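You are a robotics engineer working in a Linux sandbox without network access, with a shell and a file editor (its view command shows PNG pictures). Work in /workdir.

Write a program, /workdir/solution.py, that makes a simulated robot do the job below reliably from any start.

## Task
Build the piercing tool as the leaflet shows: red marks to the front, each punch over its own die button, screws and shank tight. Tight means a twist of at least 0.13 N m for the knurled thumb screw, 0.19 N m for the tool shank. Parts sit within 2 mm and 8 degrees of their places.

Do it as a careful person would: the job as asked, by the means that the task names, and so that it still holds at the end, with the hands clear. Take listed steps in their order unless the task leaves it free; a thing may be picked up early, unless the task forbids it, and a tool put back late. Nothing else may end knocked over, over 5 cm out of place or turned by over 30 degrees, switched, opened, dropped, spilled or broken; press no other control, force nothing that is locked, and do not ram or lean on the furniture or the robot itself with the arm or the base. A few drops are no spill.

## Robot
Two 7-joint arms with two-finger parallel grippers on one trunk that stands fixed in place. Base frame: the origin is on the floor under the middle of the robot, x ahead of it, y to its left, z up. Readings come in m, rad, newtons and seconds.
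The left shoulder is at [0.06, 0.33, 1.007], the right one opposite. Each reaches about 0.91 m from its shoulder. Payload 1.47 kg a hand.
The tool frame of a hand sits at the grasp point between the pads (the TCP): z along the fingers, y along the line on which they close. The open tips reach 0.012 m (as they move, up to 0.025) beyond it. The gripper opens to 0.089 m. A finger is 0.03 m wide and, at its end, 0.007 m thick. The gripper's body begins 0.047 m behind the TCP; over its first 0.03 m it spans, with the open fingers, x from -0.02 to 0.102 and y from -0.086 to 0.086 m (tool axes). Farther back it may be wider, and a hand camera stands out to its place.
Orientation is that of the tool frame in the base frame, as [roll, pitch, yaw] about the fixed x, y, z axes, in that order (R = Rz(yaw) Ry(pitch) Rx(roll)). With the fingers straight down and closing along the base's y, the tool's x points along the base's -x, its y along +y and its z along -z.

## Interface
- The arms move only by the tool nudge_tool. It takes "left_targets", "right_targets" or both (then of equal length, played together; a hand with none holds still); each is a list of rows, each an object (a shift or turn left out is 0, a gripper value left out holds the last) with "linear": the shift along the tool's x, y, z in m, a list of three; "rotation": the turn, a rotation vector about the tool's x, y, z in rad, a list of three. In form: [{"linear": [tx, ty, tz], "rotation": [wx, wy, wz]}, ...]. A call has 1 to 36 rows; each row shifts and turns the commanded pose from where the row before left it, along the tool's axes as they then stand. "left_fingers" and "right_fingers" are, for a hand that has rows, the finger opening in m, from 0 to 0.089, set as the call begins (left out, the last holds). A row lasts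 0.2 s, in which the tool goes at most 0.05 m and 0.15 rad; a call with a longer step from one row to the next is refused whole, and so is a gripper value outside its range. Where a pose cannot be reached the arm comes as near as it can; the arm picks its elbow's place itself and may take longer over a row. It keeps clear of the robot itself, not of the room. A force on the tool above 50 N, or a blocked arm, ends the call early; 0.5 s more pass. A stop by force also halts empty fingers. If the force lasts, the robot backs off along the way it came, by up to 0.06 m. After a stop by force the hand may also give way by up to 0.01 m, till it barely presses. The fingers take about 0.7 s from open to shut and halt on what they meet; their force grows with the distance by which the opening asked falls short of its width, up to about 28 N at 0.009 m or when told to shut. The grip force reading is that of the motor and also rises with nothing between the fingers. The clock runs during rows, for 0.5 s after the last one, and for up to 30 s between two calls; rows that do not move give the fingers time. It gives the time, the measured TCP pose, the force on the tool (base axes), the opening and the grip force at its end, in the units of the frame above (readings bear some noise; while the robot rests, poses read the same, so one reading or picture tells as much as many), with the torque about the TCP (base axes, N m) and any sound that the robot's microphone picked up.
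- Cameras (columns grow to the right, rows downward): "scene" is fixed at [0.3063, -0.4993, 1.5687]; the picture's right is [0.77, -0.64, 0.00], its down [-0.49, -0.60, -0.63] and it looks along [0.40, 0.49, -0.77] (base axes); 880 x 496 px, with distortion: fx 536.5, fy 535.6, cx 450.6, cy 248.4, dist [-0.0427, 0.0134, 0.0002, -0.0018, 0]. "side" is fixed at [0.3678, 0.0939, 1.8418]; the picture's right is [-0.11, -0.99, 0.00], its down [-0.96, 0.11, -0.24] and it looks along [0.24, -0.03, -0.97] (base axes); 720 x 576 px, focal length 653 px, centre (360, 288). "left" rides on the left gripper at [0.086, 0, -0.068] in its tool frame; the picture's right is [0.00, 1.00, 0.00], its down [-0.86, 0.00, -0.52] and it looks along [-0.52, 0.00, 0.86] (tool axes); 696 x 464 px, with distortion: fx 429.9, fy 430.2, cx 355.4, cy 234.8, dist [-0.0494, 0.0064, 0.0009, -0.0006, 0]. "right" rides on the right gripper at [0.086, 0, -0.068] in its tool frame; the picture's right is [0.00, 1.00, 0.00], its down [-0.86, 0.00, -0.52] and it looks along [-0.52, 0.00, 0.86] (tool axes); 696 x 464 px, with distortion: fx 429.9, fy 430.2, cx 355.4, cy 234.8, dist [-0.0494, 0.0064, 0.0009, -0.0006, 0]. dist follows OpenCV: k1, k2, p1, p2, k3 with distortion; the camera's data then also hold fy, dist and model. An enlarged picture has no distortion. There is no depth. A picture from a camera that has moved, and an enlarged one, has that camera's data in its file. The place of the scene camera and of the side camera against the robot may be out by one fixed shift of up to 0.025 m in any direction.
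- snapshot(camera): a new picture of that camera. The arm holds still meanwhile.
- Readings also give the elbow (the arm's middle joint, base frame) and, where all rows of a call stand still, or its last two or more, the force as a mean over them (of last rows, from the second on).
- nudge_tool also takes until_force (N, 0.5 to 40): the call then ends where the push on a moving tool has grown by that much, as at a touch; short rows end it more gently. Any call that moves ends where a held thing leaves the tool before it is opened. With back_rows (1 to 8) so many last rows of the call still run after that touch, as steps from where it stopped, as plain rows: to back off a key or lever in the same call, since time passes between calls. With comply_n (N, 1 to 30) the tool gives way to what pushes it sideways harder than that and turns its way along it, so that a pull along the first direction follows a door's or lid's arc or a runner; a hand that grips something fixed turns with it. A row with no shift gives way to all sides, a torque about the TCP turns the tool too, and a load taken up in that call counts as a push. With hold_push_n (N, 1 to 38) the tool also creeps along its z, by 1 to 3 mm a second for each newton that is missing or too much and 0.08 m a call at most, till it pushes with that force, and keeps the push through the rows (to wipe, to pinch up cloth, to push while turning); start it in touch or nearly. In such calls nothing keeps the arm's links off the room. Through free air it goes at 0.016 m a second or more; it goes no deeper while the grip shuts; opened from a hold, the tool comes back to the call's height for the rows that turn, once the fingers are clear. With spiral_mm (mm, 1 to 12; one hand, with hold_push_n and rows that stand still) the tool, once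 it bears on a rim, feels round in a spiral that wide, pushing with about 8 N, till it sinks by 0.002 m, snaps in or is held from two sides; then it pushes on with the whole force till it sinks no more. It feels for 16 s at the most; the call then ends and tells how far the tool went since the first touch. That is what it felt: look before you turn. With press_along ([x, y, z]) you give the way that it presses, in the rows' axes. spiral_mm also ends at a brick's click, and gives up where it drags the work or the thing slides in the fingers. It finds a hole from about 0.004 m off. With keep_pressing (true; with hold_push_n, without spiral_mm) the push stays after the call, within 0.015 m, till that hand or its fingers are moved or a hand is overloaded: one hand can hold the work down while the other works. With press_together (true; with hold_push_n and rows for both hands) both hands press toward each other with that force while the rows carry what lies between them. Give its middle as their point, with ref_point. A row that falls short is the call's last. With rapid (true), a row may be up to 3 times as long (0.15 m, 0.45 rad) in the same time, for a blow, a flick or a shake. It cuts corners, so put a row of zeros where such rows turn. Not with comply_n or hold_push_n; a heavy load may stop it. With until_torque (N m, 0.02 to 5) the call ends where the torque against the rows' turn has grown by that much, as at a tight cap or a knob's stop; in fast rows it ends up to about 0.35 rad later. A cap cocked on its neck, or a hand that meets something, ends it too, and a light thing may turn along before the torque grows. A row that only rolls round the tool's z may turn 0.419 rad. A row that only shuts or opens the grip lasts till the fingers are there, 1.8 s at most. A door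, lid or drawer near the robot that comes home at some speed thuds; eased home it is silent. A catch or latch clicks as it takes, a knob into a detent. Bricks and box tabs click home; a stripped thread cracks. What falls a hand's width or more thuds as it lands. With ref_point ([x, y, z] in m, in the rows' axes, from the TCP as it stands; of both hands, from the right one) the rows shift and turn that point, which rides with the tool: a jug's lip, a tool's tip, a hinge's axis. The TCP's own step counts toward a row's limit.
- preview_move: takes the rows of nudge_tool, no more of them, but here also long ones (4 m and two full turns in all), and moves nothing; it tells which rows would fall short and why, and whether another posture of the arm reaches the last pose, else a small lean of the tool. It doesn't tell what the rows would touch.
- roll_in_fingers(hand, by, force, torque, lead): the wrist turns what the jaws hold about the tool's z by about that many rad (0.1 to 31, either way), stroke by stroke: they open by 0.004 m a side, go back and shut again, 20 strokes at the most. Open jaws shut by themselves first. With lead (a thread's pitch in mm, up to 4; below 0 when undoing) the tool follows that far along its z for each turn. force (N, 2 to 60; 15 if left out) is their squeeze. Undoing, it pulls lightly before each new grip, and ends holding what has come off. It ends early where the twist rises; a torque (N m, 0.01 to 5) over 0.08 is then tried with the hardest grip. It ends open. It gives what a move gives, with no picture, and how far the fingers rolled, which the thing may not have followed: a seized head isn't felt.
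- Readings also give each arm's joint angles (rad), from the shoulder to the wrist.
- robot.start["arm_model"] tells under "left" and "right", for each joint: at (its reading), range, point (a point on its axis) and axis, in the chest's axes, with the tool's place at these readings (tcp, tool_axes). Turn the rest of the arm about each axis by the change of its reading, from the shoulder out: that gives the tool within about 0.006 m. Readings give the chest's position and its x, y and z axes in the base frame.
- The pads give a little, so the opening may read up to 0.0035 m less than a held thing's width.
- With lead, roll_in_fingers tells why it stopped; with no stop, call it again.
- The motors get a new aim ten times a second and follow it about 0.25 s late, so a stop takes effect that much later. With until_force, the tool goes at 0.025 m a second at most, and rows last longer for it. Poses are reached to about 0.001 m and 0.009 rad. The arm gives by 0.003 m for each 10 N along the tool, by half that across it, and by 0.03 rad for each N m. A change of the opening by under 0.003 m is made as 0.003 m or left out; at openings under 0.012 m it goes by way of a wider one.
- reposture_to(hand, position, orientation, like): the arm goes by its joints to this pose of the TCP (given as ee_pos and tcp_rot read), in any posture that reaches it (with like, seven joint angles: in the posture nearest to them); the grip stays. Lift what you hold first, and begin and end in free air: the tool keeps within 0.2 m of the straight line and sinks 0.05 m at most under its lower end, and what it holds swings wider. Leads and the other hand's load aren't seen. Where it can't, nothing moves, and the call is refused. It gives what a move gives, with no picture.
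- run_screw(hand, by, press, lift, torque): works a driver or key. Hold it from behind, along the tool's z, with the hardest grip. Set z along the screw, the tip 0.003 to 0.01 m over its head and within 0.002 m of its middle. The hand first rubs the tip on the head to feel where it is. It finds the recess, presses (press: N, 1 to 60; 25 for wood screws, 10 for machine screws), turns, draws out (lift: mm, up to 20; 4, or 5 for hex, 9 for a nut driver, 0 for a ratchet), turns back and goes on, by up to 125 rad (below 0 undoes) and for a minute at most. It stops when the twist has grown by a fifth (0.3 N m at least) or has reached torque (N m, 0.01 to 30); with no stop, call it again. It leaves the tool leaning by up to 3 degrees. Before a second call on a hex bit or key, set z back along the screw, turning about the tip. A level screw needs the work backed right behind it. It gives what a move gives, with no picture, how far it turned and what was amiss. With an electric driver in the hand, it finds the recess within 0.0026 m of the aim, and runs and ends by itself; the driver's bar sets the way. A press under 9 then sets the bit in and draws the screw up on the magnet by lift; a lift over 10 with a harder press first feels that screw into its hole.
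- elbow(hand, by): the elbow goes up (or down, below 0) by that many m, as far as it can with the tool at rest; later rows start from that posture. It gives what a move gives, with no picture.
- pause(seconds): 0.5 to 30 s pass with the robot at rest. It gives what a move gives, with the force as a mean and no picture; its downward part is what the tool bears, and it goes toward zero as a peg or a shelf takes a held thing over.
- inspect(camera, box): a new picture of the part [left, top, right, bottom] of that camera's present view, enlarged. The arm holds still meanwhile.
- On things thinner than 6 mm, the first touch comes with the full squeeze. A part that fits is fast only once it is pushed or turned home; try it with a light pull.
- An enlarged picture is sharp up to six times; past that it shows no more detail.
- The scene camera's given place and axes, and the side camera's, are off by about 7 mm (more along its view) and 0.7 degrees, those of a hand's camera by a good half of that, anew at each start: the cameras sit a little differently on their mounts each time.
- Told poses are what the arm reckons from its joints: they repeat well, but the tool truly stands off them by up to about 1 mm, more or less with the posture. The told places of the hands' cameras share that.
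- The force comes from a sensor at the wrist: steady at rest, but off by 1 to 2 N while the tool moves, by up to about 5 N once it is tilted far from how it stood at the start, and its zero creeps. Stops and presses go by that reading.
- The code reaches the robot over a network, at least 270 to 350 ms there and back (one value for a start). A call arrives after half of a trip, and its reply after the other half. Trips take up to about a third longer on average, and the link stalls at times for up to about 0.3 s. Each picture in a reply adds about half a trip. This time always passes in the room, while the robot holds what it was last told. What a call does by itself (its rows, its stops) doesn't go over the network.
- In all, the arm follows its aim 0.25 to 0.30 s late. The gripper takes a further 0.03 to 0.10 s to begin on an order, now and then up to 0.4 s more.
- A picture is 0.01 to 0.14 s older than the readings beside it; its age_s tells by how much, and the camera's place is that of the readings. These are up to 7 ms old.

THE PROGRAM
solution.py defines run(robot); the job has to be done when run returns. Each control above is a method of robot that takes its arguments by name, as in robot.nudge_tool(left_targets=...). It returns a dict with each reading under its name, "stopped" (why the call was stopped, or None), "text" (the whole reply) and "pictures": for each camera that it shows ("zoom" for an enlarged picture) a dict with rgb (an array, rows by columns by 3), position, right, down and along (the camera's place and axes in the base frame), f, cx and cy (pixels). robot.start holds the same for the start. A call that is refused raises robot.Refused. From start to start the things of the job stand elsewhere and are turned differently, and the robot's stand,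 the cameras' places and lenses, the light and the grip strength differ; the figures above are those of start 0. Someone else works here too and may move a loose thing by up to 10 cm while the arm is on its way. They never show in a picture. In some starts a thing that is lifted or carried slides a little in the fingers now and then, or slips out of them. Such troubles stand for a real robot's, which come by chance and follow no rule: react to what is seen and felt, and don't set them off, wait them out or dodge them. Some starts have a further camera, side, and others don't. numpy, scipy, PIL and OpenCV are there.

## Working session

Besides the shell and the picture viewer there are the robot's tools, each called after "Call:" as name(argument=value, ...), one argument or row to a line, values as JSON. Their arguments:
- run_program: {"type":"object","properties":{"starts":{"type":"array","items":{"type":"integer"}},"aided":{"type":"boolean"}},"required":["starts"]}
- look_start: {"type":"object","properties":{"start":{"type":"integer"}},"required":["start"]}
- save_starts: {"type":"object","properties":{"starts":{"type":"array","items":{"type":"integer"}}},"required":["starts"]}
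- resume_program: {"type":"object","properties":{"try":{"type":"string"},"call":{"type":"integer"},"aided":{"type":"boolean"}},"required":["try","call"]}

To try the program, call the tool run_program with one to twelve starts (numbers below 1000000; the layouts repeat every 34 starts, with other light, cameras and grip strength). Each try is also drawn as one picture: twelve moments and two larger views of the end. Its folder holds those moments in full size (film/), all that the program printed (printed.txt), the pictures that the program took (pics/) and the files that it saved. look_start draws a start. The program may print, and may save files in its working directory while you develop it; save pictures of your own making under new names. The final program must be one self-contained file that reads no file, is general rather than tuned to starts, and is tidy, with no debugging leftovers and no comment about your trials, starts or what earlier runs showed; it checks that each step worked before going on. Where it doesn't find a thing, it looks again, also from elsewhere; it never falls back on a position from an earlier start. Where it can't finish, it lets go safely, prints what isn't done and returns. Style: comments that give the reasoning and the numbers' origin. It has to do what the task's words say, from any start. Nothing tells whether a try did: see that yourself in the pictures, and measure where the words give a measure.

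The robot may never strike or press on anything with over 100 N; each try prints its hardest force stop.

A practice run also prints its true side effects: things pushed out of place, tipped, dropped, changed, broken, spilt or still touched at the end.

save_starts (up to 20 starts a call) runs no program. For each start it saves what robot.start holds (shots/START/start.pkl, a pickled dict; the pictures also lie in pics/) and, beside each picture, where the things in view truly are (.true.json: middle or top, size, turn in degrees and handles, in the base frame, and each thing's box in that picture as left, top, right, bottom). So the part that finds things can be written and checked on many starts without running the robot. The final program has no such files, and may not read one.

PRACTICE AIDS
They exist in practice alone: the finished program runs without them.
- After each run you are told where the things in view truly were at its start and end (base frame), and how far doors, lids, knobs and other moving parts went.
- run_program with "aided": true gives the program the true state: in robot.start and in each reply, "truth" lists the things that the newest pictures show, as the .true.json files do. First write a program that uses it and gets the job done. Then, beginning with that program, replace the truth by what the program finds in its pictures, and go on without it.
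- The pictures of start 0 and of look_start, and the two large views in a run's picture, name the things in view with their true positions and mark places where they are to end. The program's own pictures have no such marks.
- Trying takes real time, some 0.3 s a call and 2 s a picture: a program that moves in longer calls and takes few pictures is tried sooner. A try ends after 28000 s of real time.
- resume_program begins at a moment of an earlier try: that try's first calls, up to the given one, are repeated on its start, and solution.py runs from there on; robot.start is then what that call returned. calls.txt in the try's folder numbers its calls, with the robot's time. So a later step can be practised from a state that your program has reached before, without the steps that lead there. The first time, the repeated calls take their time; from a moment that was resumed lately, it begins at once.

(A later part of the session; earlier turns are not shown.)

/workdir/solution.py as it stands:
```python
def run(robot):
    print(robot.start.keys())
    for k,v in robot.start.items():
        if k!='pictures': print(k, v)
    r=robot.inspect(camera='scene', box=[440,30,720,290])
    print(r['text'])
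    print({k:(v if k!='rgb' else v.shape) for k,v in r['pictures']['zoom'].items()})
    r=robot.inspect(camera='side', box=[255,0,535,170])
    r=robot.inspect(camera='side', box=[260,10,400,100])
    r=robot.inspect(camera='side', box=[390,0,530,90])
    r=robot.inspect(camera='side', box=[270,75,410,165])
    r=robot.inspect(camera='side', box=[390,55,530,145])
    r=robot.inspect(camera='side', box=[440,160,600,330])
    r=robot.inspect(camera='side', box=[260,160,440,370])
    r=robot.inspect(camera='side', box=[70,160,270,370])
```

View /workdir/v/top0.png

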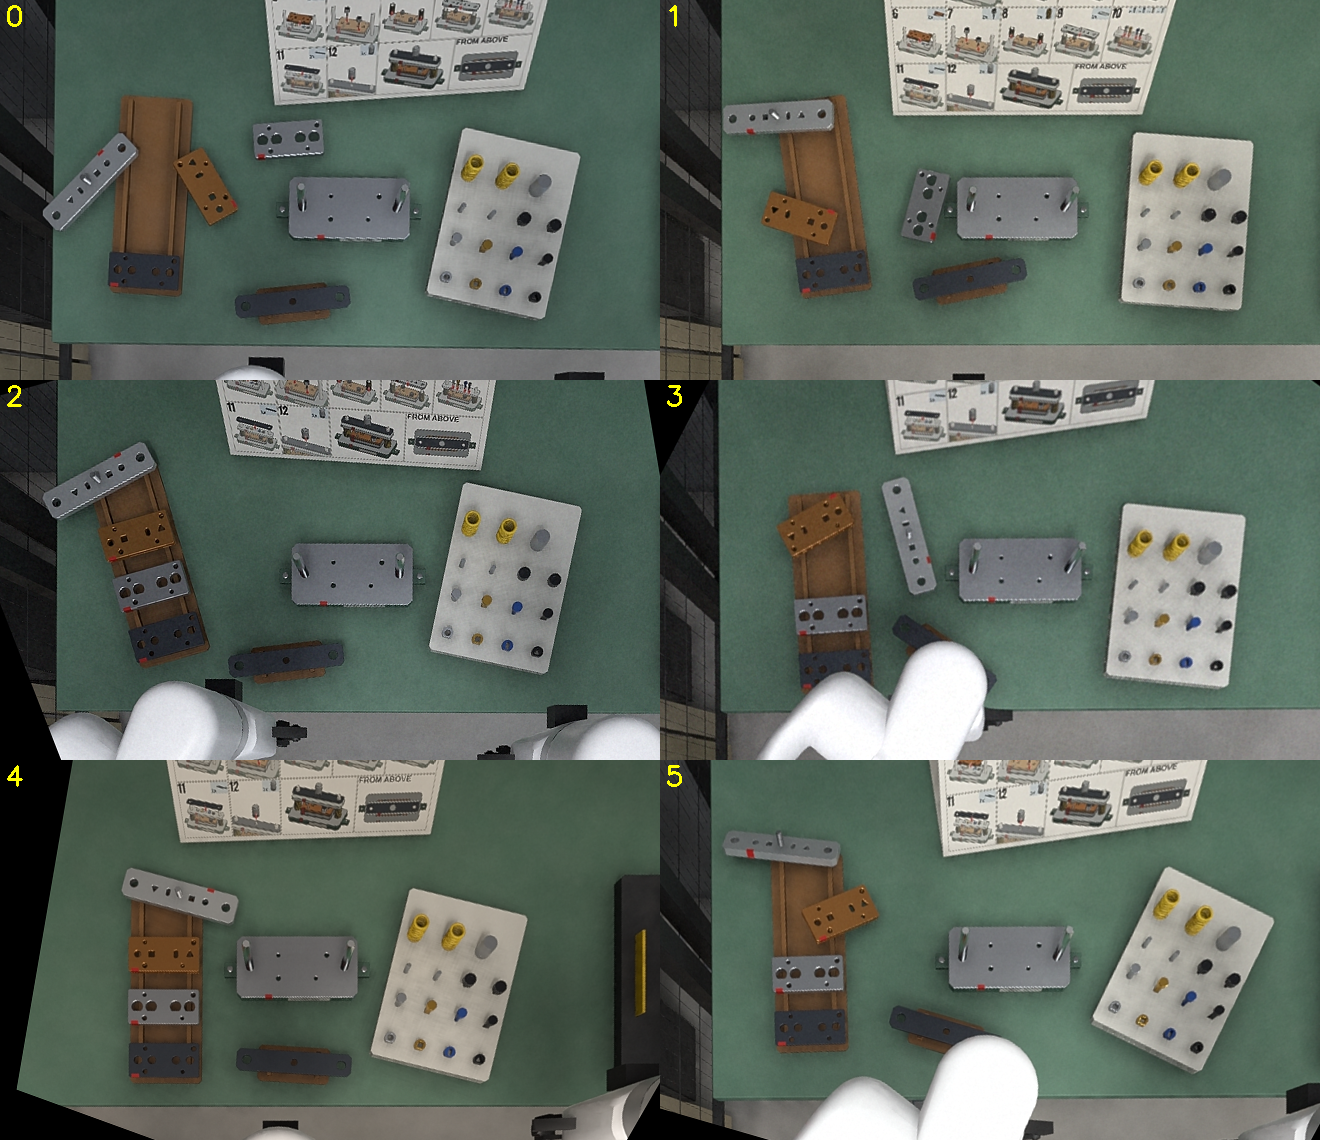

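View /workdir/v/top1.png

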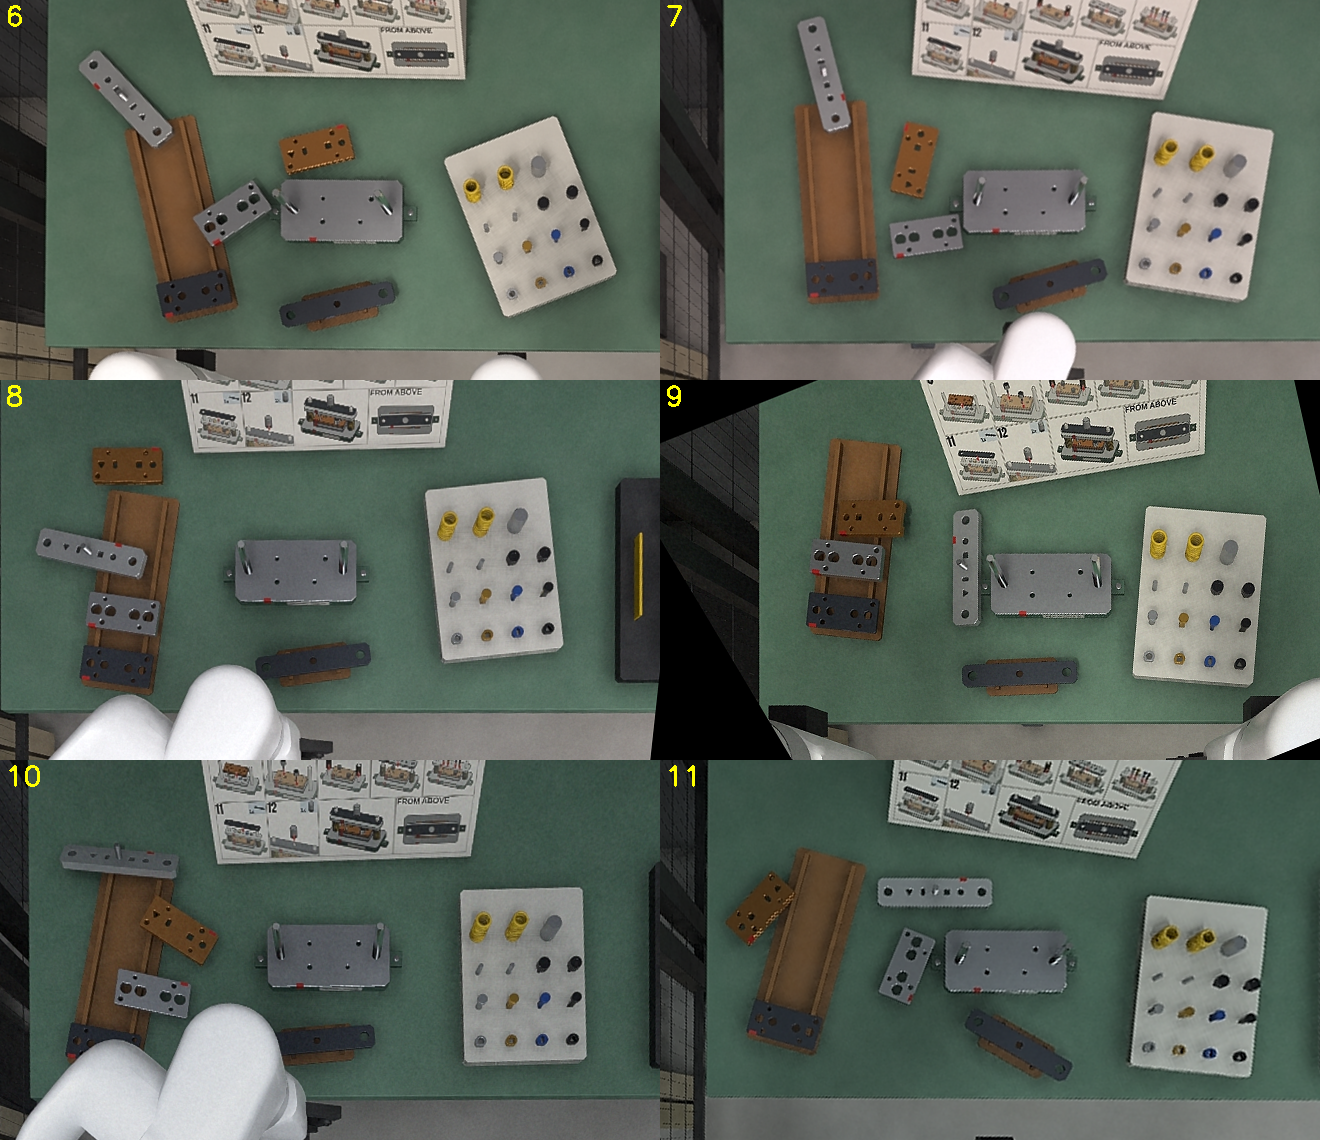

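View /workdir/v/top2.png

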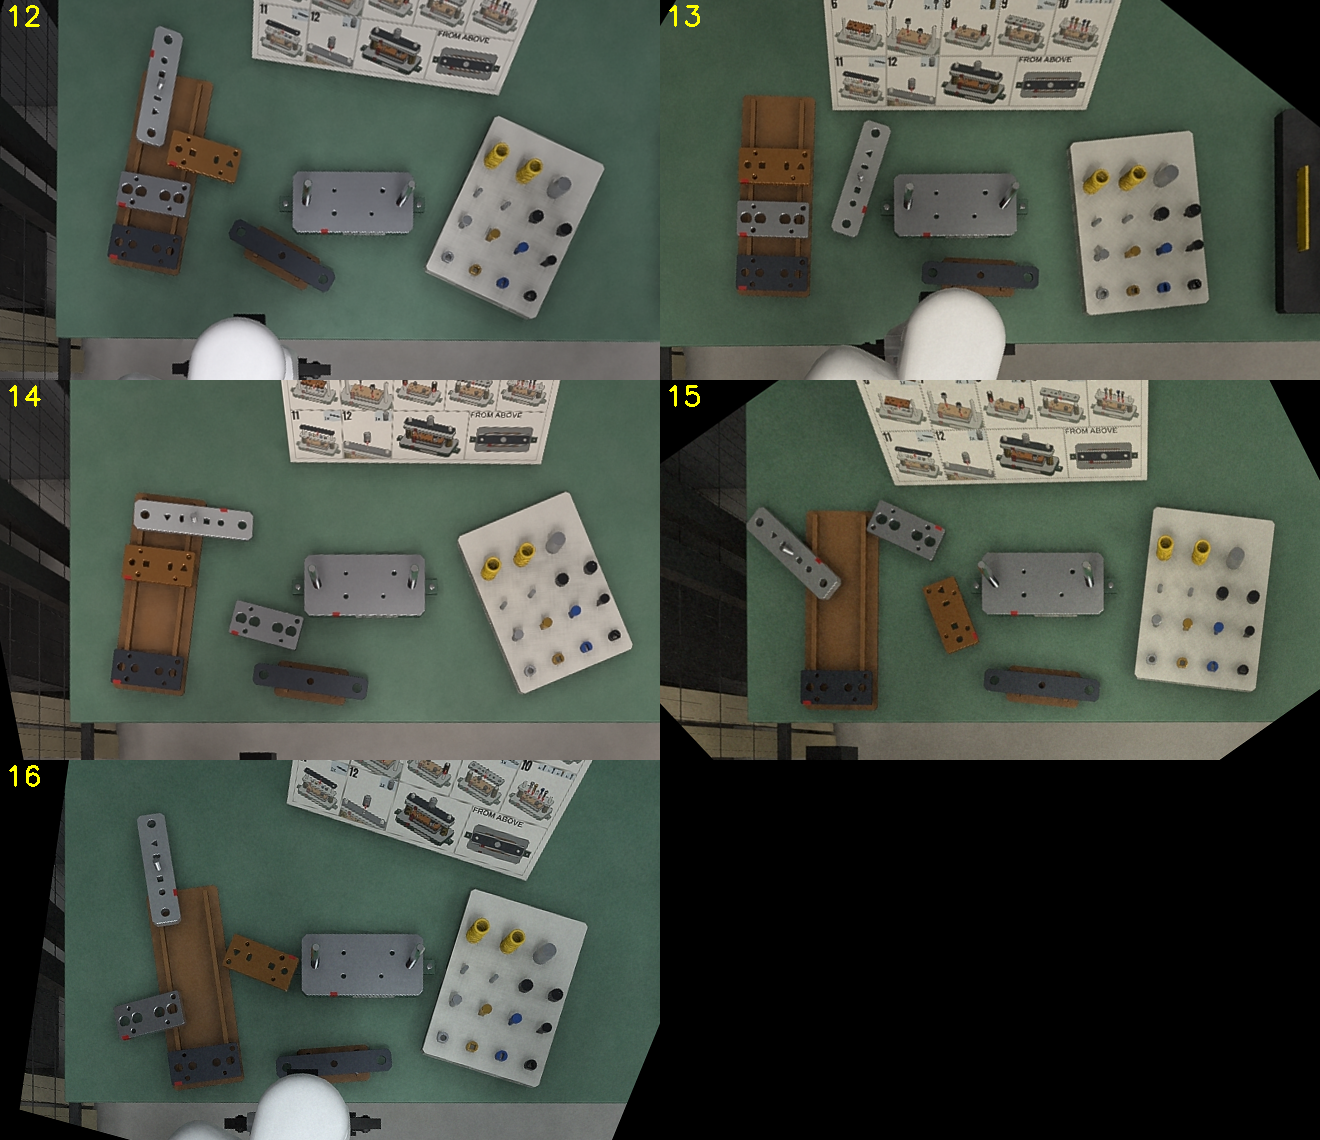

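```bash
mkdir -p /workdir/dev; cd /workdir/dev; cat > kin0.py <<'EOF'
import numpy as np, pickle
from scipy.spatial.transform import Rotation as Rot
def rv(v): return Rot.from_rotvec(v).as_matrix()
class Chain:
    def __init__(s, m, chest):
        s.q0=np.array(m['at']); s.rng=np.array(m['range']); s.pt=np.array(m['point'])+chest
        a=np.array(m['axis']); s.ax=a/np.linalg.norm(a,axis=1)[:,None]
        s.tcp=np.array(m['tcp'])+chest
        u,_,vt=np.linalg.svd(np.array(m['tool_axes']).T); s.R=u@vt
    def fk(s,q):
        R=np.eye(3); t=np.zeros(3); P=[];A=[]
        for i in range(7):
            p=R@s.pt[i]+t; P.append(p); A.append(R@s.ax[i])
            Ri=rv(s.ax[i]*(q[i]-s.q0[i]))
            t=t+R@(s.pt[i]-Ri@s.pt[i]); R=R@Ri
        return R@s.tcp+t,R@s.R,np.array(P),np.array(A)
if __name__=='__main__':
    np.set_printoptions(precision=4,suppress=True)
    for st in (0,3):
      d=pickle.load(open(f'../shots/{st}/start.pkl','rb'))
      for h in ('left','right'):
        c=Chain(d['arm_model'][h],np.array(d['chest position']))
        p,R,P,A=c.fk(np.zeros(7))
        print(h,p);print(R);print(np.hstack([P,A])); print(c.rng.T)
EOF
python3 kin0.py
```

```text
left [-0.041   0.33    1.8893]
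[[-1.     -0.      0.0001]
 [ 0.     -1.      0.    ]
 [ 0.0001  0.      1.    ]]
[[ 0.06    0.33    1.007   0.      0.     -1.    ]
 [ 0.06    0.33    1.007  -0.      1.      0.    ]
 [ 0.06    0.33    1.3    -0.      0.0001 -1.    ]
 [ 0.1125  0.33    1.3    -0.      1.     -0.    ]
 [ 0.035   0.3299  1.6425 -0.0001 -0.     -1.    ]
 [ 0.035   0.3299  1.6425  0.      1.     -0.    ]
 [-0.041   0.33    1.7395 -0.0001 -0.     -1.    ]]
[[-3.0543 -2.0246 -3.0543 -0.0524 -3.0543 -1.6581 -3.0543]
 [ 3.0543  2.0595  3.0543  3.1591  3.0543  3.1067  3.0543]]
right [-0.0411 -0.33    1.8893]
[[-1.      0.0003 -0.    ]
 [-0.0003 -1.     -0.0001]
 [-0.     -0.0001  1.    ]]
[[ 0.06   -0.33    1.007   0.      0.      1.    ]
 [ 0.06   -0.33    1.007  -0.0001  1.      0.    ]
 [ 0.06   -0.33    1.3    -0.0001 -0.      1.    ]
 [ 0.1125 -0.33    1.3    -0.0001  1.     -0.    ]
 [ 0.035  -0.33    1.6425 -0.0001  0.      1.    ]
 [ 0.035  -0.33    1.6425 -0.0002  1.      0.    ]
 [-0.0411 -0.33    1.7395 -0.     -0.0001  1.    ]]
[[-3.0543 -2.0246 -3.0543 -0.0524 -3.0543 -1.6581 -3.0543]
 [ 3.0543  2.0595  3.0543  3.1591  3.0543  3.1067  3.0543]]
left [-0.0412  0.3299  1.8892]
[[-1.     -0.     -0.0001]
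 [ 0.     -1.     -0.0001]
 [-0.0001 -0.0001  1.    ]]
[[ 0.0599  0.33    1.0069  0.      0.     -1.    ]
 [ 0.0599  0.33    1.0069  0.0001  1.      0.    ]
 [ 0.0599  0.33    1.2999 -0.0001  0.     -1.    ]
 [ 0.1124  0.3299  1.2999 -0.      1.      0.    ]
 [ 0.0349  0.3299  1.6424 -0.      0.0001 -1.    ]
 [ 0.0349  0.3299  1.6424 -0.      1.      0.0001]
 [-0.0412  0.3299  1.7394  0.0001  0.0001 -1.    ]]
[[-3.0543 -2.0246 -3.0543 -0.0524 -3.0543 -1.6581 -3.0543]
 [ 3.0543  2.0595  3.0543  3.1591  3.0543  3.1067  3.0543]]
right [-0.0411 -0.33    1.8892]
[[-1.      0.0001  0.0001]
 [-0.0001 -1.     -0.0001]
 [ 0.0001 -0.0001  1.    ]]
[[ 0.0599 -0.33    1.0069  0.      0.      1.    ]
 [ 0.0599 -0.33    1.0069  0.0001  1.      0.    ]
 [ 0.0599 -0.33    1.2999  0.     -0.      1.    ]
 [ 0.1124 -0.33    1.2999  0.      1.      0.    ]
 [ 0.0349 -0.33    1.6424  0.     -0.0001  1.    ]
 [ 0.0349 -0.33    1.6424  0.      1.      0.0001]
 [-0.0411 -0.33    1.7394  0.0001 -0.0001  1.    ]]
[[-3.0543 -2.0246 -3.0543 -0.0524 -3.0543 -1.6581 -3.0543]
 [ 3.0543  2.0595  3.0543  3.1591  3.0543  3.1067  3.0543]]
```

```bash
cd /workdir/dev; cat > lib0.py <<'EOF'
import numpy as np, pickle, time
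from scipy.spatial.transform import Rotation as Rot
def rv(v): return Rot.from_rotvec(v).as_matrix()
def logR(R): return Rot.from_matrix(R).as_rotvec()
class Chain:
    def __init__(s, m, chest):
        s.q0=np.array(m['at']); s.rng=np.array(m['range']); s.pt=np.array(m['point'])+chest
        a=np.array(m['axis']); s.ax=a/np.linalg.norm(a,axis=1)[:,None]
        s.tcp=np.array(m['tcp'])+chest
        u,_,vt=np.linalg.svd(np.array(m['tool_axes']).T); s.R=u@vt
    def fk(s,q):
        R=np.eye(3); t=np.zeros(3); P=[];A=[]
        for i in range(7):
            p=R@s.pt[i]+t; P.append(p); A.append(R@s.ax[i])
            Ri=rv(s.ax[i]*(q[i]-s.q0[i]))
            t=t+R@(s.pt[i]-Ri@s.pt[i]); R=R@Ri
        return R@s.tcp+t,R@s.R,np.array(P),np.array(A)
    def ik(s,p,R,q):
        q=np.array(q,float)
        for it in range(100):
            p0,R0,P,A=s.fk(q)
            e=np.r_[p-p0,0.3*logR(R@R0.T)]
            if np.linalg.norm(e)<1e-4: return q
            J=np.vstack([np.cross(A,p0-P).T,0.3*A.T])
            dq=J.T@np.linalg.solve(J@J.T+1e-4*np.eye(6),e)
            q=np.clip(q+dq*min(1,0.3/np.abs(dq).max()),s.rng[:,0],s.rng[:,1])
        return None
def tool(az,lean):
    """tool x toward azimuth az, fingers leaning out that way"""
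    x=np.array([np.cos(az)*np.cos(lean),np.sin(az)*np.cos(lean),np.sin(lean)])
    z=np.array([np.cos(az)*np.sin(lean),np.sin(az)*np.sin(lean),-np.cos(lean)])
    return np.stack([x,np.cross(z,x),z],1)
D=np.pi/180
class Bot:
    def __init__(s,robot):
        s.r=robot; s.last=robot.start; s.log=[]
    def pose(s,h):
        return np.array(s.last[h+'_ee_pos']),Rot.from_euler('xyz',s.last[h+'_tcp_rot']).as_matrix()
    def call(s,name,**k):
        t=time.time()
        r=getattr(s.r,name)(**k)
        if 'left_ee_pos' in r: s.last=r
        s.dt=time.time()-t
        return r
    def show(s,h,tag=''):
        r=s.last
        print(tag,'t',r['time'],r[h+'_ee_pos'],r[h+'_tcp_rot'],'F',r[h+'_wrist_force'],'T',r[h+'_ft_torque'],'gap',r[h+'_finger_gap'],r[h+'_finger_force'],'q',r[h+'_joint angles'],r['stopped'],'pics',list(r.get('pictures',{})),'real',round(s.dt,2))
    def rows(s,p0,R0,p,R,step=0.045,ang=0.14):
        w=logR(R0.T@R)
        n=int(max(1,np.ceil(np.linalg.norm(p-p0)/step),np.ceil(np.linalg.norm(w)/ang)))
        return [{'linear':list(map(float,(R0@rv(w*i/n)).T@(p-p0)/n)),'rotation':list(map(float,w/n))} for i in range(n)]
    def go(s,h,p,R,fingers=None,step=0.045,still=0,**k):
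        rows=s.rows(*s.pose(h),np.array(p),R,step)+[{'linear':[0,0,0]}]*still
        if fingers is not None: k[h+'_fingers']=fingers
        return s.call('nudge_tool',**{h+'_targets':rows},**k)
    def snap(s,cam,box=None,tag=None):
        r=s.call('snapshot',camera=cam) if box is None else s.call('inspect',camera=cam,box=box)
        p=dict(list(r['pictures'].values())[0]); p['cam']=cam; p['box']=box; p['tag']=tag
        p['state']={k:v for k,v in s.last.items() if k not in('pictures','text','arm_model')}
        s.log.append(p); return p
    def save(s): pickle.dump(s.log,open('log.pkl','wb'))
EOF
cat > e1.py <<'EOF'
def run(robot):
    b=Bot(robot); h='left'
    ch=Chain(robot.start['arm_model'][h],np.array(robot.start['chest position']))
    p,R=b.pose(h)
    r=b.go(h,[0.5,0.25,1.05],R); b.show(h); print(r['text']); print(r.keys())
    R1=tool(-25*D,30*D); p1=np.array([0.66,0.05,0.93])
    q=ch.ik(p1,R1,[0.4,0.6,0,1.8,0,0.7,0]); print('ik',q)
    r=b.call('reposture_to',hand=h,position=list(p1),orientation=list(Rot.from_matrix(R1).as_euler('xyz')),like=list(q)); b.show(h); print(r['text'])
    s=b.call('snapshot',camera=h); print(s['text'],s.keys(),b.dt)
    b.snap(h); b.snap('scene'); b.snap('side')
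    b.snap(h,[174,116,522,348]); print(b.dt)
    for x in (0.69,0.70,0.71,0.72):
        p,R=b.pose(h)
        rows=b.rows(p,R,np.array([x,0.03,0.86]),tool(-25*D,0))
        r=b.call('preview_move',left_targets=rows); print(x,r['text'],r.keys(),b.dt)
    for i in range(3):
        b.call('nudge_tool',left_targets=[{'linear':[0.0003,0,0]}]); b.show(h)
    for i in range(3):
        b.call('nudge_tool',left_targets=[{'linear':[0,0,0]}]); b.show(h)
    for az,lean,pp in [(0,30,[0.66,0.03,0.9]),(-60,30,[0.69,0.06,0.9]),(-25,15,[0.68,0.06,0.9]),(0,45,[0.72,0.03,0.9])]:
        b.go(h,pp,tool(az*D,lean*D)); b.show(h,str((az,lean,pp))); b.snap(h)
    b.save()
EOF
cat lib0.py e1.py > ../solution.py
```

```text
(no output)
```

Call:
run_program(
  starts=[0],
  aided=true,
)

```text
start 0: the program ran to its end; ended at 28 s after 25 calls; force stops 0; side effects: none; picture: runs/003_start0/film.png
truly, at the start (base frame, m): packing plate middle [0.603, 0.369, 0.761], turned -93.0 degrees; die plate middle [0.828, 0.133, 0.746], turned -85.0 degrees; stripper plate middle [0.745, 0.269, 0.755], turned 31.0 degrees; punch holder middle [0.749, 0.463, 0.767], turned 134.0 degrees; backing plate middle [0.555, 0.122, 0.762], turned -84.0 degrees; round die button middle [0.597, -0.129, 0.77], turned -102.0 degrees; round punch middle [0.655, -0.142, 0.772], turned -102.0 degrees; square die button middle [0.587, -0.178, 0.77], turned -102.0 degrees; square punch middle [0.645, -0.191, 0.772], turned -102.0 degrees; oblong die button middle [0.576, -0.227, 0.77], turned -102.0 degrees; oblong punch middle [0.634, -0.24, 0.772], turned -102.0 degrees; triangular die button middle [0.566, -0.276, 0.77], turned -102.0 degrees; triangular punch middle [0.624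, -0.288, 0.772], turned -102.0 degrees; dowel pin middle [0.709, -0.153, 0.769], turned -102.0 degrees; die spring middle [0.767, -0.166, 0.792], turned -102.0 degrees; dowel pin middle [0.698, -0.202, 0.769], turned -102.0 degrees
truly, at the end (base frame, m): packing plate middle [0.603, 0.369, 0.761], turned -93.0 degrees; die plate middle [0.828, 0.133, 0.746], turned -85.0 degrees; stripper plate middle [0.745, 0.269, 0.755], turned 31.0 degrees; punch holder middle [0.749, 0.463, 0.767], turned 134.0 degrees; backing plate middle [0.555, 0.122, 0.762], turned -84.0 degrees; round die button middle [0.597, -0.129, 0.77], turned -102.0 degrees; round punch middle [0.655, -0.142, 0.772], turned -102.0 degrees; square die button middle [0.587, -0.178, 0.77], turned -102.0 degrees; square punch middle [0.645, -0.191, 0.772], turned -102.0 degrees; oblong die button middle [0.576, -0.227, 0.77], turned -102.0 degrees; oblong punch middle [0.634, -0.24, 0.772], turned -102.0 degrees; triangular die button middle [0.566, -0.276, 0.77], turned -102.0 degrees; triangular punch middle [0.624, -0.288, 0.772], turned -102.0 degrees; dowel pin middle [0.709, -0.153, 0.769], turned -102.0 degrees; die spring middle [0.767, -0.166, 0.792], turned -102.0 degrees; dowel pin middle [0.698, -0.202, 0.769], turned -102.0 degrees
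w is in reach', 'truth', 'pictures']) 0.16154074668884277
0.71 every row is in reach dict_keys(['stopped', 'text', 'every row is in reach', 'truth', 'pictures']) 0.15822696685791016
0.72 left hand would fall short: row 4 (row 4: the arm is stretched; short by 0.006 m and 0.035 rad; no clear posture reaches the last pose from here; it does with the tool turned by [-0.105, -0.244, 0.0] rad about the base axes) dict_keys(['stopped', 'text', 'left hand would fall short', 'truth', 'pictures']) 0.21926259994506836
 t 11.9 [0.6602, 0.0505, 0.9301] [3.14, -0.525, -0.436] F [0.7, 0.2, -0.3] T [-0.03, 0.06, -0.02] gap 0.0889 0.1 q [0.424, 0.379, 0.012, 1.869, -0.003, 0.368, 0.0] None pics [] real 0.44
 t 12.9 [0.6602, 0.0505, 0.9301] [3.14, -0.525, -0.436] F [0.6, 0.2, -0.3] T [-0.04, 0.07, -0.03] gap 0.0889 0.0 q [0.424, 0.379, 0.012, 1.869, -0.003, 0.368, 0.0] None pics [] real 0.46
 t 14.0 [0.6613, 0.0496, 0.9303] [3.14, -0.525, -0.436] F [0.6, 0.2, -0.4] T [-0.05, 0.05, -0.03] gap 0.0889 0.0 q [0.426, 0.382, 0.012, 1.864, -0.005, 0.37, 0.002] None pics [] real 0.46
 t 15.0 [0.6612, 0.0497, 0.9302] [3.14, -0.525, -0.436] F [0.6, 0.2, -0.4] T [-0.03, 0.05, -0.02] gap 0.0889 0.1 q [0.426, 0.382, 0.012, 1.864, -0.005, 0.37, 0.002] None pics [] real 0.73
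 t 16.0 [0.6612, 0.0497, 0.9302] [3.14, -0.525, -0.436] F [0.7, 0.3, -0.4] T [-0.04, 0.07, -0.03] gap 0.0889 0.1 q [0.426, 0.382, 0.012, 1.864, -0.005, 0.37, 0.002] None pics [] real 0.45
 t 17.0 [0.6612, 0.0497, 0.9302] [3.14, -0.525, -0.436] F [0.7, 0.3, -0.3] T [-0.05, 0.07, -0.03] gap 0.0889 0.0 q [0.426, 0.382, 0.012, 1.864, -0.005, 0.37, 0.002] None pics [] real 0.47
(0, 30, [0.66, 0.03, 0.9]) t 18.8 [0.6593, 0.0299, 0.9007] [3.14, -0.525, -0.002] F [0.3, 0.1, -0.3] T [-0.01, 0.02, 0.0] gap 0.0889 0.2 q [0.796, 0.494, -0.332, 1.787, -0.246, 0.436, 0.737] None pics [] real 0.79
(-60, 30, [0.69, 0.06, 0.9]) t 21.7 [0.6898, 0.0602, 0.9004] [3.14, -0.522, -1.042] F [0.7, -0.1, -0.3] T [-0.02, 0.08, -0.03] gap 0.0889 0.1 q [-0.073, 0.604, 0.497, 1.651, 0.14, 0.557, -0.853] None pics [] real 1.3
(-25, 15, [0.68, 0.06, 0.9]) t 24.7 [0.6798, 0.0598, 0.8986] [-3.138, -0.265, -0.438] F [0.6, -0.1, 0.1] T [0.01, 0.09, 0.0] gap 0.0889 0.1 q [0.319, 0.579, 0.115, 1.527, -0.084, 0.773, 0.023] None pics [] real 1.17
(0, 45, [0.72, 0.03, 0.9]) t 27.0 [0.7209, 0.0318, 0.9003] [-3.14, -0.785, 0.0] F [0.9, 0.5, -0.3] T [-0.04, 0.05, -0.01] gap 0.0889 0.0 q [0.88, 0.665, -0.527, 1.709, -0.471, 0.162, 1.005] None pics [] real 0.87
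```

```bash
cd /workdir; d=$(ls -d runs/* | tail -1); ls $d $d/pics; cat $d/printed.txt | cut -c1-600; cat $d/calls.txt
```

```text
runs/003_start0:
calls.txt
film
film.png
log.pkl
pics
printed.txt
solution.py

runs/003_start0/pics:
000_left.json
000_left.png
000_right.json
000_right.png
000_scene.json
000_scene.png
000_side.json
000_side.png
004_left.json
004_left.png
005_left.json
005_left.png
006_scene.json
006_scene.png
007_side.json
007_side.png
008_zoom.json
008_zoom.png
021_left.json
021_left.png
024_left.json
024_left.png
027_left.json
027_left.png
029_left.json
029_left.png
 t 2.5 [0.4991, 0.2495, 1.05] [3.141, 0.002, -3.14] F [0.1, -0.3, 0.1] T [0.03, 0.01, 0.0] gap 0.0889 0.2 q [0.803, -0.138, -0.581, 1.929, -0.079, 1.328, -2.894] None pics [] real 1.13
time: 2.5
left_ee_pos: [0.4991, 0.2495, 1.05]
left_tcp_rot: [3.141, 0.002, -3.14]
left_wrist_force: [0.1, -0.3, 0.1]
left_ft_torque: [0.03, 0.01, 0.0]
left_finger_gap: 0.0889
left_finger_force: 0.2
left_joint angles: [0.803, -0.138, -0.581, 1.929, -0.079, 1.328, -2.894]
left_elbow: [0.0829, 0.3481, 1.3031]
right_ee_pos: [0.3581, -0.1584, 1.1392]
right_tcp_rot: [3.141, 0.0, 3.141]
right_wrist_force: [0.0, 0.1, 0.0]
right_ft_torque: [-0.01, 0.0, 0.01]
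right_finger_gap: 0.0889
right_finger_force: 0.1
right_joint angles: [1.127, -0.478, -0.429, 1.95, -0.194, 1.632, -2.412]
right_elbow: [0.0401, -0.4231, 1.289]
left joints allow a turn about the tool's z of: [0.175, -5.934]
chest position: [0.0, -0.0, 1.007]
chest axes: [[1.0, 0.0, 0.0], [0.0, 1.0, 0.0], [0.0, 0.0, 1.0]]
dict_keys(['stopped', 'text', 'time', 'left_ee_pos', 'left_tcp_rot', 'left_wrist_force', 'left_ft_torque', 'left_finger_gap', 'left_finger_force', 'left_joint angles', 'left_elbow', 'right_ee_pos', 'right_tcp_rot', 'right_wrist_force', 'right_ft_torque', 'right_finger_gap', 'right_finger_force', 'right_joint angles', 'right_elbow', "left joints allow a turn about the tool's z of", 'chest position', 'chest axes', 'truth', 'pictures'])
ik [ 0.42549483  0.37954682  0.01170183  1.8677806  -0.0104862   0.37063402
  0.00752703]
 t 7.6 [0.6603, 0.0506, 0.9302] [3.14, -0.525, -0.438] F [0.6, 0.3, -0.4] T [-0.04, 0.05, -0.03] gap 0.0889 0.0 q [0.424, 0.379, 0.012, 1.869, -0.003, 0.368, 0.0] None pics [] real 2.29
time: 7.6
left_ee_pos: [0.6603, 0.0506, 0.9302]
left_tcp_rot: [3.14, -0.525, -0.438]
left_wrist_force: [0.6, 0.3, -0.4]
left_ft_torque: [-0.04, 0.05, -0.03]
left_finger_gap: 0.0889
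left_finger_force: 0.0
left_joint angles: [0.424, 0.379, 0.012, 1.869, -0.003, 0.368, 0.0]
left_elbow: [0.2031, 0.265, 1.2598]
right_ee_pos: [0.358, -0.1584, 1.1392]
right_tcp_rot: [3.141, 0.0, 3.141]
right_wrist_force: [-0.1, -0.1, 0.1]
right_ft_torque: [0.01, 0.01, 0.0]
right_finger_gap: 0.0889
right_finger_force: 0.0
right_joint angles: [1.127, -0.478, -0.429, 1.95, -0.194, 1.632, -2.412]
right_elbow: [0.0401, -0.4231, 1.289]
chest position: [0.0, -0.0, 1.007]
chest axes: [[1.0, 0.0, 0.0], [0.0, 1.0, 0.0], [0.0, 0.0, 1.0]]
taken dict_keys(['stopped', 'text', 'taken', 'truth', 'pictures']) 0.9306027889251709
0.5758090019226074
0.69 every row is in reach dict_keys(['stopped', 'text', 'every row is in reach', 'truth', 'pictures']) 0.21880578994750977
0.7 every row is in reach dict_keys(['stopped', 'text', 'every row is in reach', 'truth', 'pictures']) 0.16154074668884277
0.71 every row is in reach dict_keys(['stopped', 'text', 'every row is in reach', 'truth', 'pictures']) 0.15822696685791016
0.72 left hand would fall short: row 4 (row 4: the arm is stretched; short by 0.006 m and 0.035 rad; no clear posture reaches the last pose from here; it does with the tool turned by [-0.105, -0.244, 0.0] rad about the base axes) dict_keys(['stopped', 'text', 'left hand would fall short', 'truth', 'pictures']) 0.21926259994506836
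 t 11.9 [0.6602, 0.0505, 0.9301] [3.14, -0.525, -0.436] F [0.7, 0.2, -0.3] T [-0.03, 0.06, -0.02] gap 0.0889 0.1 q [0.424, 0.379, 0.012, 1.869, -0.003, 0.368, 0.0] None pics [] real 0.44
 t 12.9 [0.6602, 0.0505, 0.9301] [3.14, -0.525, -0.436] F [0.6, 0.2, -0.3] T [-0.04, 0.07, -0.03] gap 0.0889 0.0 q [0.424, 0.379, 0.012, 1.869, -0.003, 0.368, 0.0] None pics [] real 0.46
 t 14.0 [0.6613, 0.0496, 0.9303] [3.14, -0.525, -0.436] F [0.6, 0.2, -0.4] T [-0.05, 0.05, -0.03] gap 0.0889 0.0 q [0.426, 0.382, 0.012, 1.864, -0.005, 0.37, 0.002] None pics [] real 0.46
 t 15.0 [0.6612, 0.0497, 0.9302] [3.14, -0.525, -0.436] F [0.6, 0.2, -0.4] T [-0.03, 0.05, -0.02] gap 0.0889 0.1 q [0.426, 0.382, 0.012, 1.864, -0.005, 0.37, 0.002] None pics [] real 0.73
 t 16.0 [0.6612, 0.0497, 0.9302] [3.14, -0.525, -0.436] F [0.7, 0.3, -0.4] T [-0.04, 0.07, -0.03] gap 0.0889 0.1 q [0.426, 0.382, 0.012, 1.864, -0.005, 0.37, 0.002] None pics [] real 0.45
 t 17.0 [0.6612, 0.0497, 0.9302] [3.14, -0.525, -0.436] F [0.7, 0.3, -0.3] T [-0.05, 0.07, -0.03] gap 0.0889 0.0 q [0.426, 0.382, 0.012, 1.864, -0.005, 0.37, 0.002] None pics [] real 0.47
(0, 30, [0.66, 0.03, 0.9]) t 18.8 [0.6593, 0.0299, 0.9007] [3.14, -0.525, -0.002] F [0.3, 0.1, -0.3] T [-0.01, 0.02, 0.0] gap 0.0889 0.2 q [0.796, 0.494, -0.332, 1.787, -0.246, 0.436, 0.737] None pics [] real 0.79
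(-60, 30, [0.69, 0.06, 0.9]) t 21.7 [0.6898, 0.0602, 0.9004] [3.14, -0.522, -1.042] F [0.7, -0.1, -0.3] T [-0.02, 0.08, -0.03] gap 0.0889 0.1 q [-0.073, 0.604, 0.497, 1.651, 0.14, 0.557, -0.853] None pics [] real 1.3
(-25, 15, [0.68, 0.06, 0.9]) t 24.7 [0.6798, 0.0598, 0.8986] [-3.138, -0.265, -0.438] F [0.6, -0.1, 0.1] T [0.01, 0.09, 0.0] gap 0.0889 0.1 q [0.319, 0.579, 0.115, 1.527, -0.084, 0.773, 0.023] None pics [] real 1.17
(0, 45, [0.72, 0.03, 0.9]) t 27.0 [0.7209, 0.0318, 0.9003] [-3.14, -0.785, 0.0] F [0.9, 0.5, -0.3] T [-0.04, 0.05, -0.01] gap 0.0889 0.0 q [0.88, 0.665, -0.527, 1.709, -0.471, 0.162, 1.005] None pics [] real 0.87
1 2.5 s nudge_tool
2 7.6 s reposture_to
3 7.9 s snapshot
4 8.3 s snapshot
5 8.7 s snapshot
6 9.2 s snapshot
7 9.7 s inspect
8 10.1 s preview_move
9 10.4 s preview_move
10 10.6 s preview_move
11 10.9 s preview_move
12 11.9 s nudge_tool
13 12.9 s nudge_tool
14 14.0 s nudge_tool
15 15.0 s nudge_tool
16 16.0 s nudge_tool
17 17.0 s nudge_tool
18 18.8 s nudge_tool
19 19.1 s snapshot
20 21.7 s nudge_tool
21 21.9 s snapshot
22 24.7 s nudge_tool
23 25.0 s snapshot
24 27.0 s nudge_tool
25 27.2 s snapshot
```

```bash
cd /workdir; cat > dev/mont.py <<'EOF'
import sys,cv2,numpy as np
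def mont(files,out,cols=2,w=None):
    ims=[cv2.imread(f) if isinstance(f,str) else f for f in files]
    if w: ims=[cv2.resize(i,(w,int(i.shape[0]*w/i.shape[1])),interpolation=cv2.INTER_AREA) for i in ims]
    H=max(i.shape[0] for i in ims); W=max(i.shape[1] for i in ims)
    rows=(len(ims)+cols-1)//cols
    o=np.zeros((rows*H,cols*W,3),np.uint8)
    for k,i in enumerate(ims):
        o[k//cols*H:k//cols*H+i.shape[0],k%cols*W:k%cols*W+i.shape[1]]=i
    cv2.imwrite(out,o)
if __name__=='__main__':
    mont(sys.argv[4:],sys.argv[1],int(sys.argv[2]),int(sys.argv[3]) or None)
EOF
P=runs/003_start0/pics; python3 dev/mont.py v/a.png 2 696 $P/005_left.png $P/008_zoom.png $P/006_scene.png $P/021_left.png $P/027_left.png $P/029_left.png; cat $P/008_zoom.json; cat $P/005_left.json
```

```text
{"position": [0.6971, 0.0335, 1.0323], "right": [-0.4247, -0.9053, 0.0004], "down": [-0.9052, 0.4246, 0.0183], "along": [-0.0168, 0.0074, -0.9998], "f": 842.2, "cx": 362.5, "cy": 235.7, "age_s": 0.049}{"position": [0.6972, 0.0335, 1.0323], "right": [-0.4247, -0.9053, 0.0004], "down": [-0.9052, 0.4246, 0.0184], "along": [-0.0168, 0.0074, -0.9998], "f": 429.9, "cx": 355.4, "cy": 234.8, "fy": 430.2, "dist": [-0.0494, 0.0064, 0.0009, -0.0006, 0], "model": "radial", "age_s": 0.048}
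```

View /workdir/v/a.png

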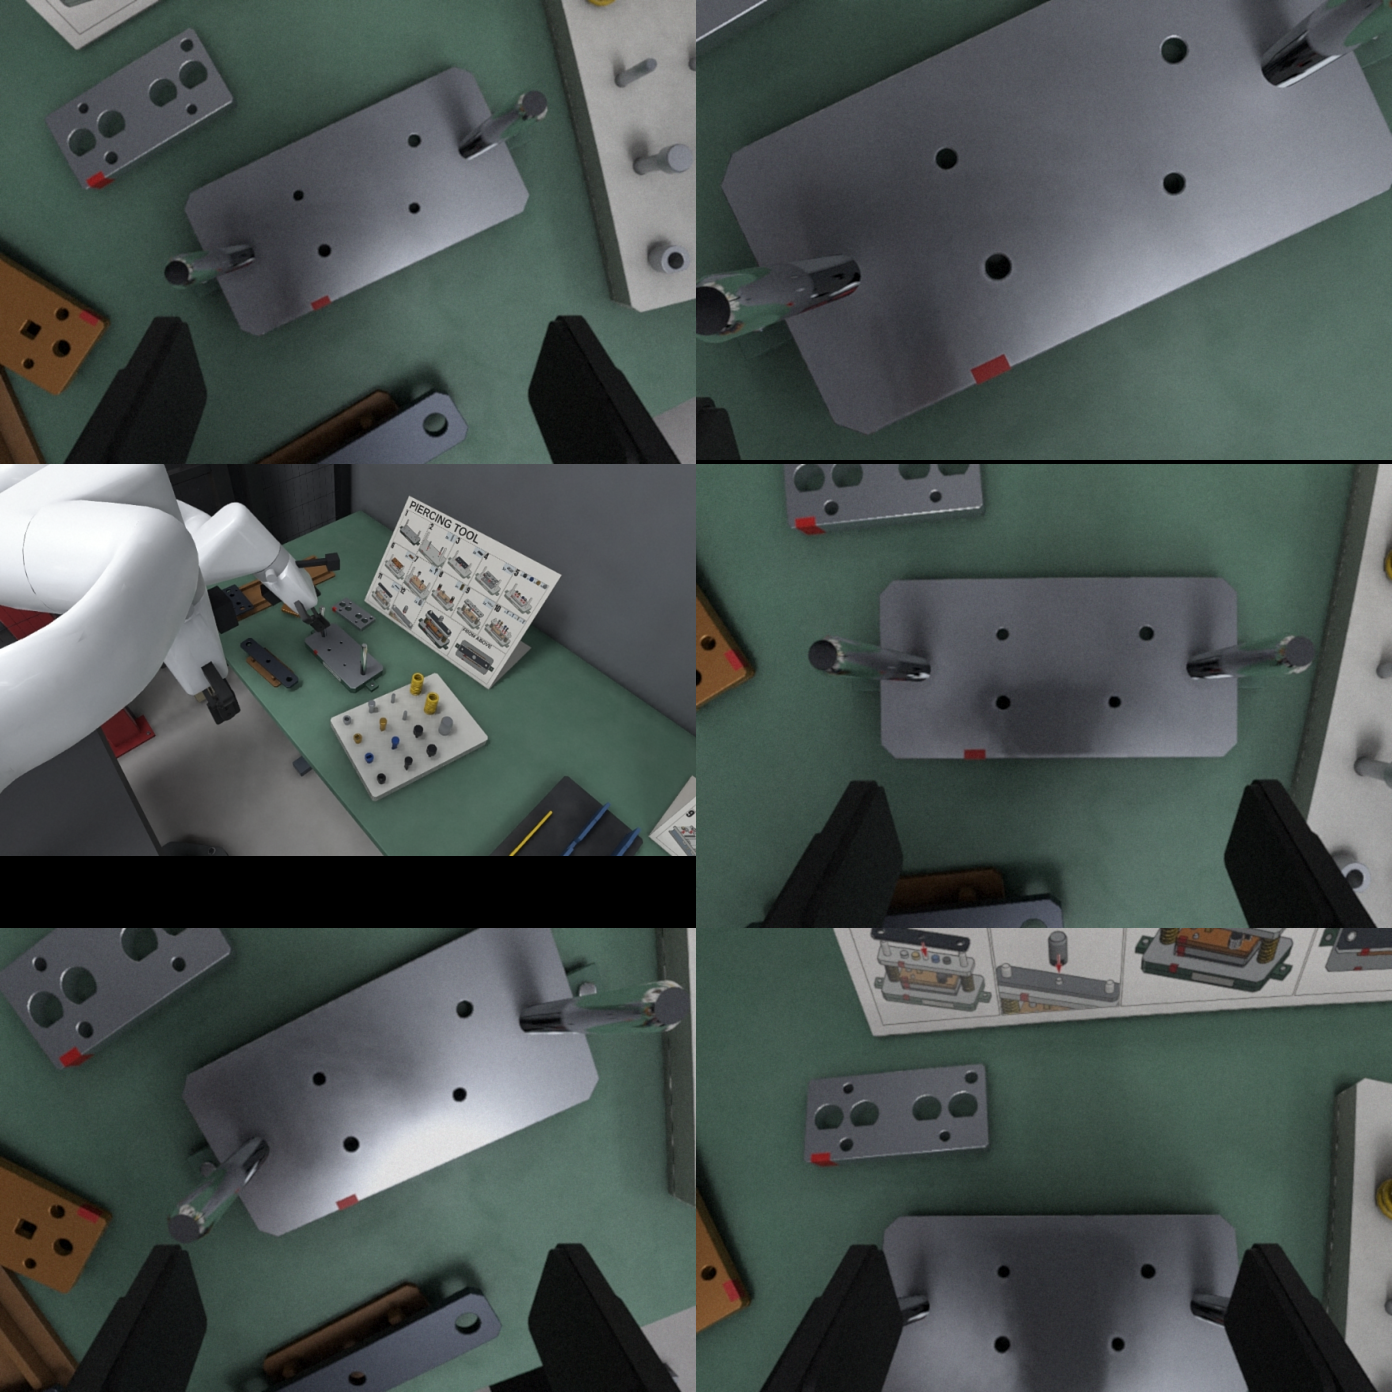

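```bash
cd /workdir/dev; cat >> lib0.py <<'EOF'
CAMP=np.array([0.086,0,-0.068]); _t=np.arctan2(0.5186,0.855)
CAMA=np.array([-np.sin(_t),0,np.cos(_t)])
def viewpose(target,az,lean,dist):
    R=tool(az*D,lean*D); return np.array(target)-R@(CAMP+CAMA*dist),R
def project(p,P):
    d=np.asarray(P)-p['position']; x=d@p['right']; y=d@p['down']; z=d@p['along']
    x=x/z;y=y/z
    if 'dist' in p:
        k1,k2,p1,p2,k3=p['dist']; r2=x*x+y*y; s=1+k1*r2+k2*r2*r2
        x,y=x*s+2*p1*x*y+p2*(r2+2*x*x), y*s+p1*(r2+2*y*y)+2*p2*x*y
    return np.stack([p['cx']+p['f']*x,p['cy']+p.get('fy',p['f'])*y],-1)
def zoombox(z,cu=355,cv=235):
    w=696/z/2;h=464/z/2
    cu=np.clip(cu,w,696-w);cv=np.clip(cv,h,464-h)
    return [int(cu-w),int(cv-h),int(cu+w),int(cv+h)]
EOF
cat > e2.py <<'EOF'
def run(robot):
    b=Bot(robot)
    T={t['name']:t for t in robot.start['truth']}
    def start(h,p1,R1):
        ch=Chain(robot.start['arm_model'][h],np.array(robot.start['chest position']))
        q=ch.ik(p1,R1,[0.4,0.6,0,1.8,0,0.7,0]); print('ik',q)
        r=b.call('reposture_to',hand=h,position=list(p1),orientation=list(Rot.from_matrix(R1).as_euler('xyz')),like=list(q)); b.show(h)
    h='left'
    base=[0.715,0.03,0.76]
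    start(h,*viewpose(base,-25,30,0.3))
    for az,lean,dist in [(0,30,0.24),(-25,10,0.26),(-70,30,0.26),(-25,55,0.26),(30,30,0.26),(-25,30,0.35)]:
        b.go(h,*viewpose(base,az,lean,dist)); b.snap(h,zoombox(dist/0.16),'base')
    for name in ['packing plate','die plate','stripper plate','punch holder','backing plate']:
        c=np.array(T[name]['centre']); L=T[name]['size'][0]
        az0=(T[name]['yaw']+180)%180-90
        for az,lean,dist in [(az0,31,0.25),(az0-20,55,0.25),(az0-40,15,0.25)]:
            b.go(h,*viewpose(c,az,lean,dist)); b.snap(h,zoombox(0.4/(L+0.035)),name)
    # small moves
    b.go(h,*viewpose([0.715,0.03,0.76],-25,30,0.25))
    rng=np.random.default_rng(0)
    p0,R0=b.pose(h); cmd=np.zeros(3)
    for size in (0.0004,0.0015,0.004,0.01):
        for i in range(7):
            v=rng.normal(size=3); v*=size/np.linalg.norm(v); cmd+=v
            b.call('nudge_tool',left_targets=[{'linear':list(v)}])
            p,R=b.pose(h); print(size,np.round(v*1e3,1),'err',np.round((R0.T@(p-p0)-cmd)*1e3,1),np.round(logR(R0.T@R)*1e3,0))
    b.go(h,*viewpose([0.6,0.3,0.76],0,30,0.35))
    h='right'
    c=np.array(T['round die button']['centre']); yaw=T['round die button']['yaw']*D
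    ex=np.array([np.cos(yaw),np.sin(yaw),0]); ey=np.array([-np.sin(yaw),np.cos(yaw),0])
    start(h,*viewpose(c+ex*0.075+ey*0.09,0,30,0.35)); b.snap(h,None,'tray')
    for j in range(4):
        for i in (0,1):
            t=c+ex*(0.025+0.1*i)+ey*0.059*j+[0,0,0.005*j]
            for az,lean in [(yaw/D+90,31),(yaw/D+110,65)]:
                b.go(h,*viewpose(t,az,lean,0.24)); b.snap(h,zoombox(3.5),'tray%d%d'%(j,i))
    b.save()
EOF
cat lib0.py e2.py > ../solution.py
```

```text
(no output)
```

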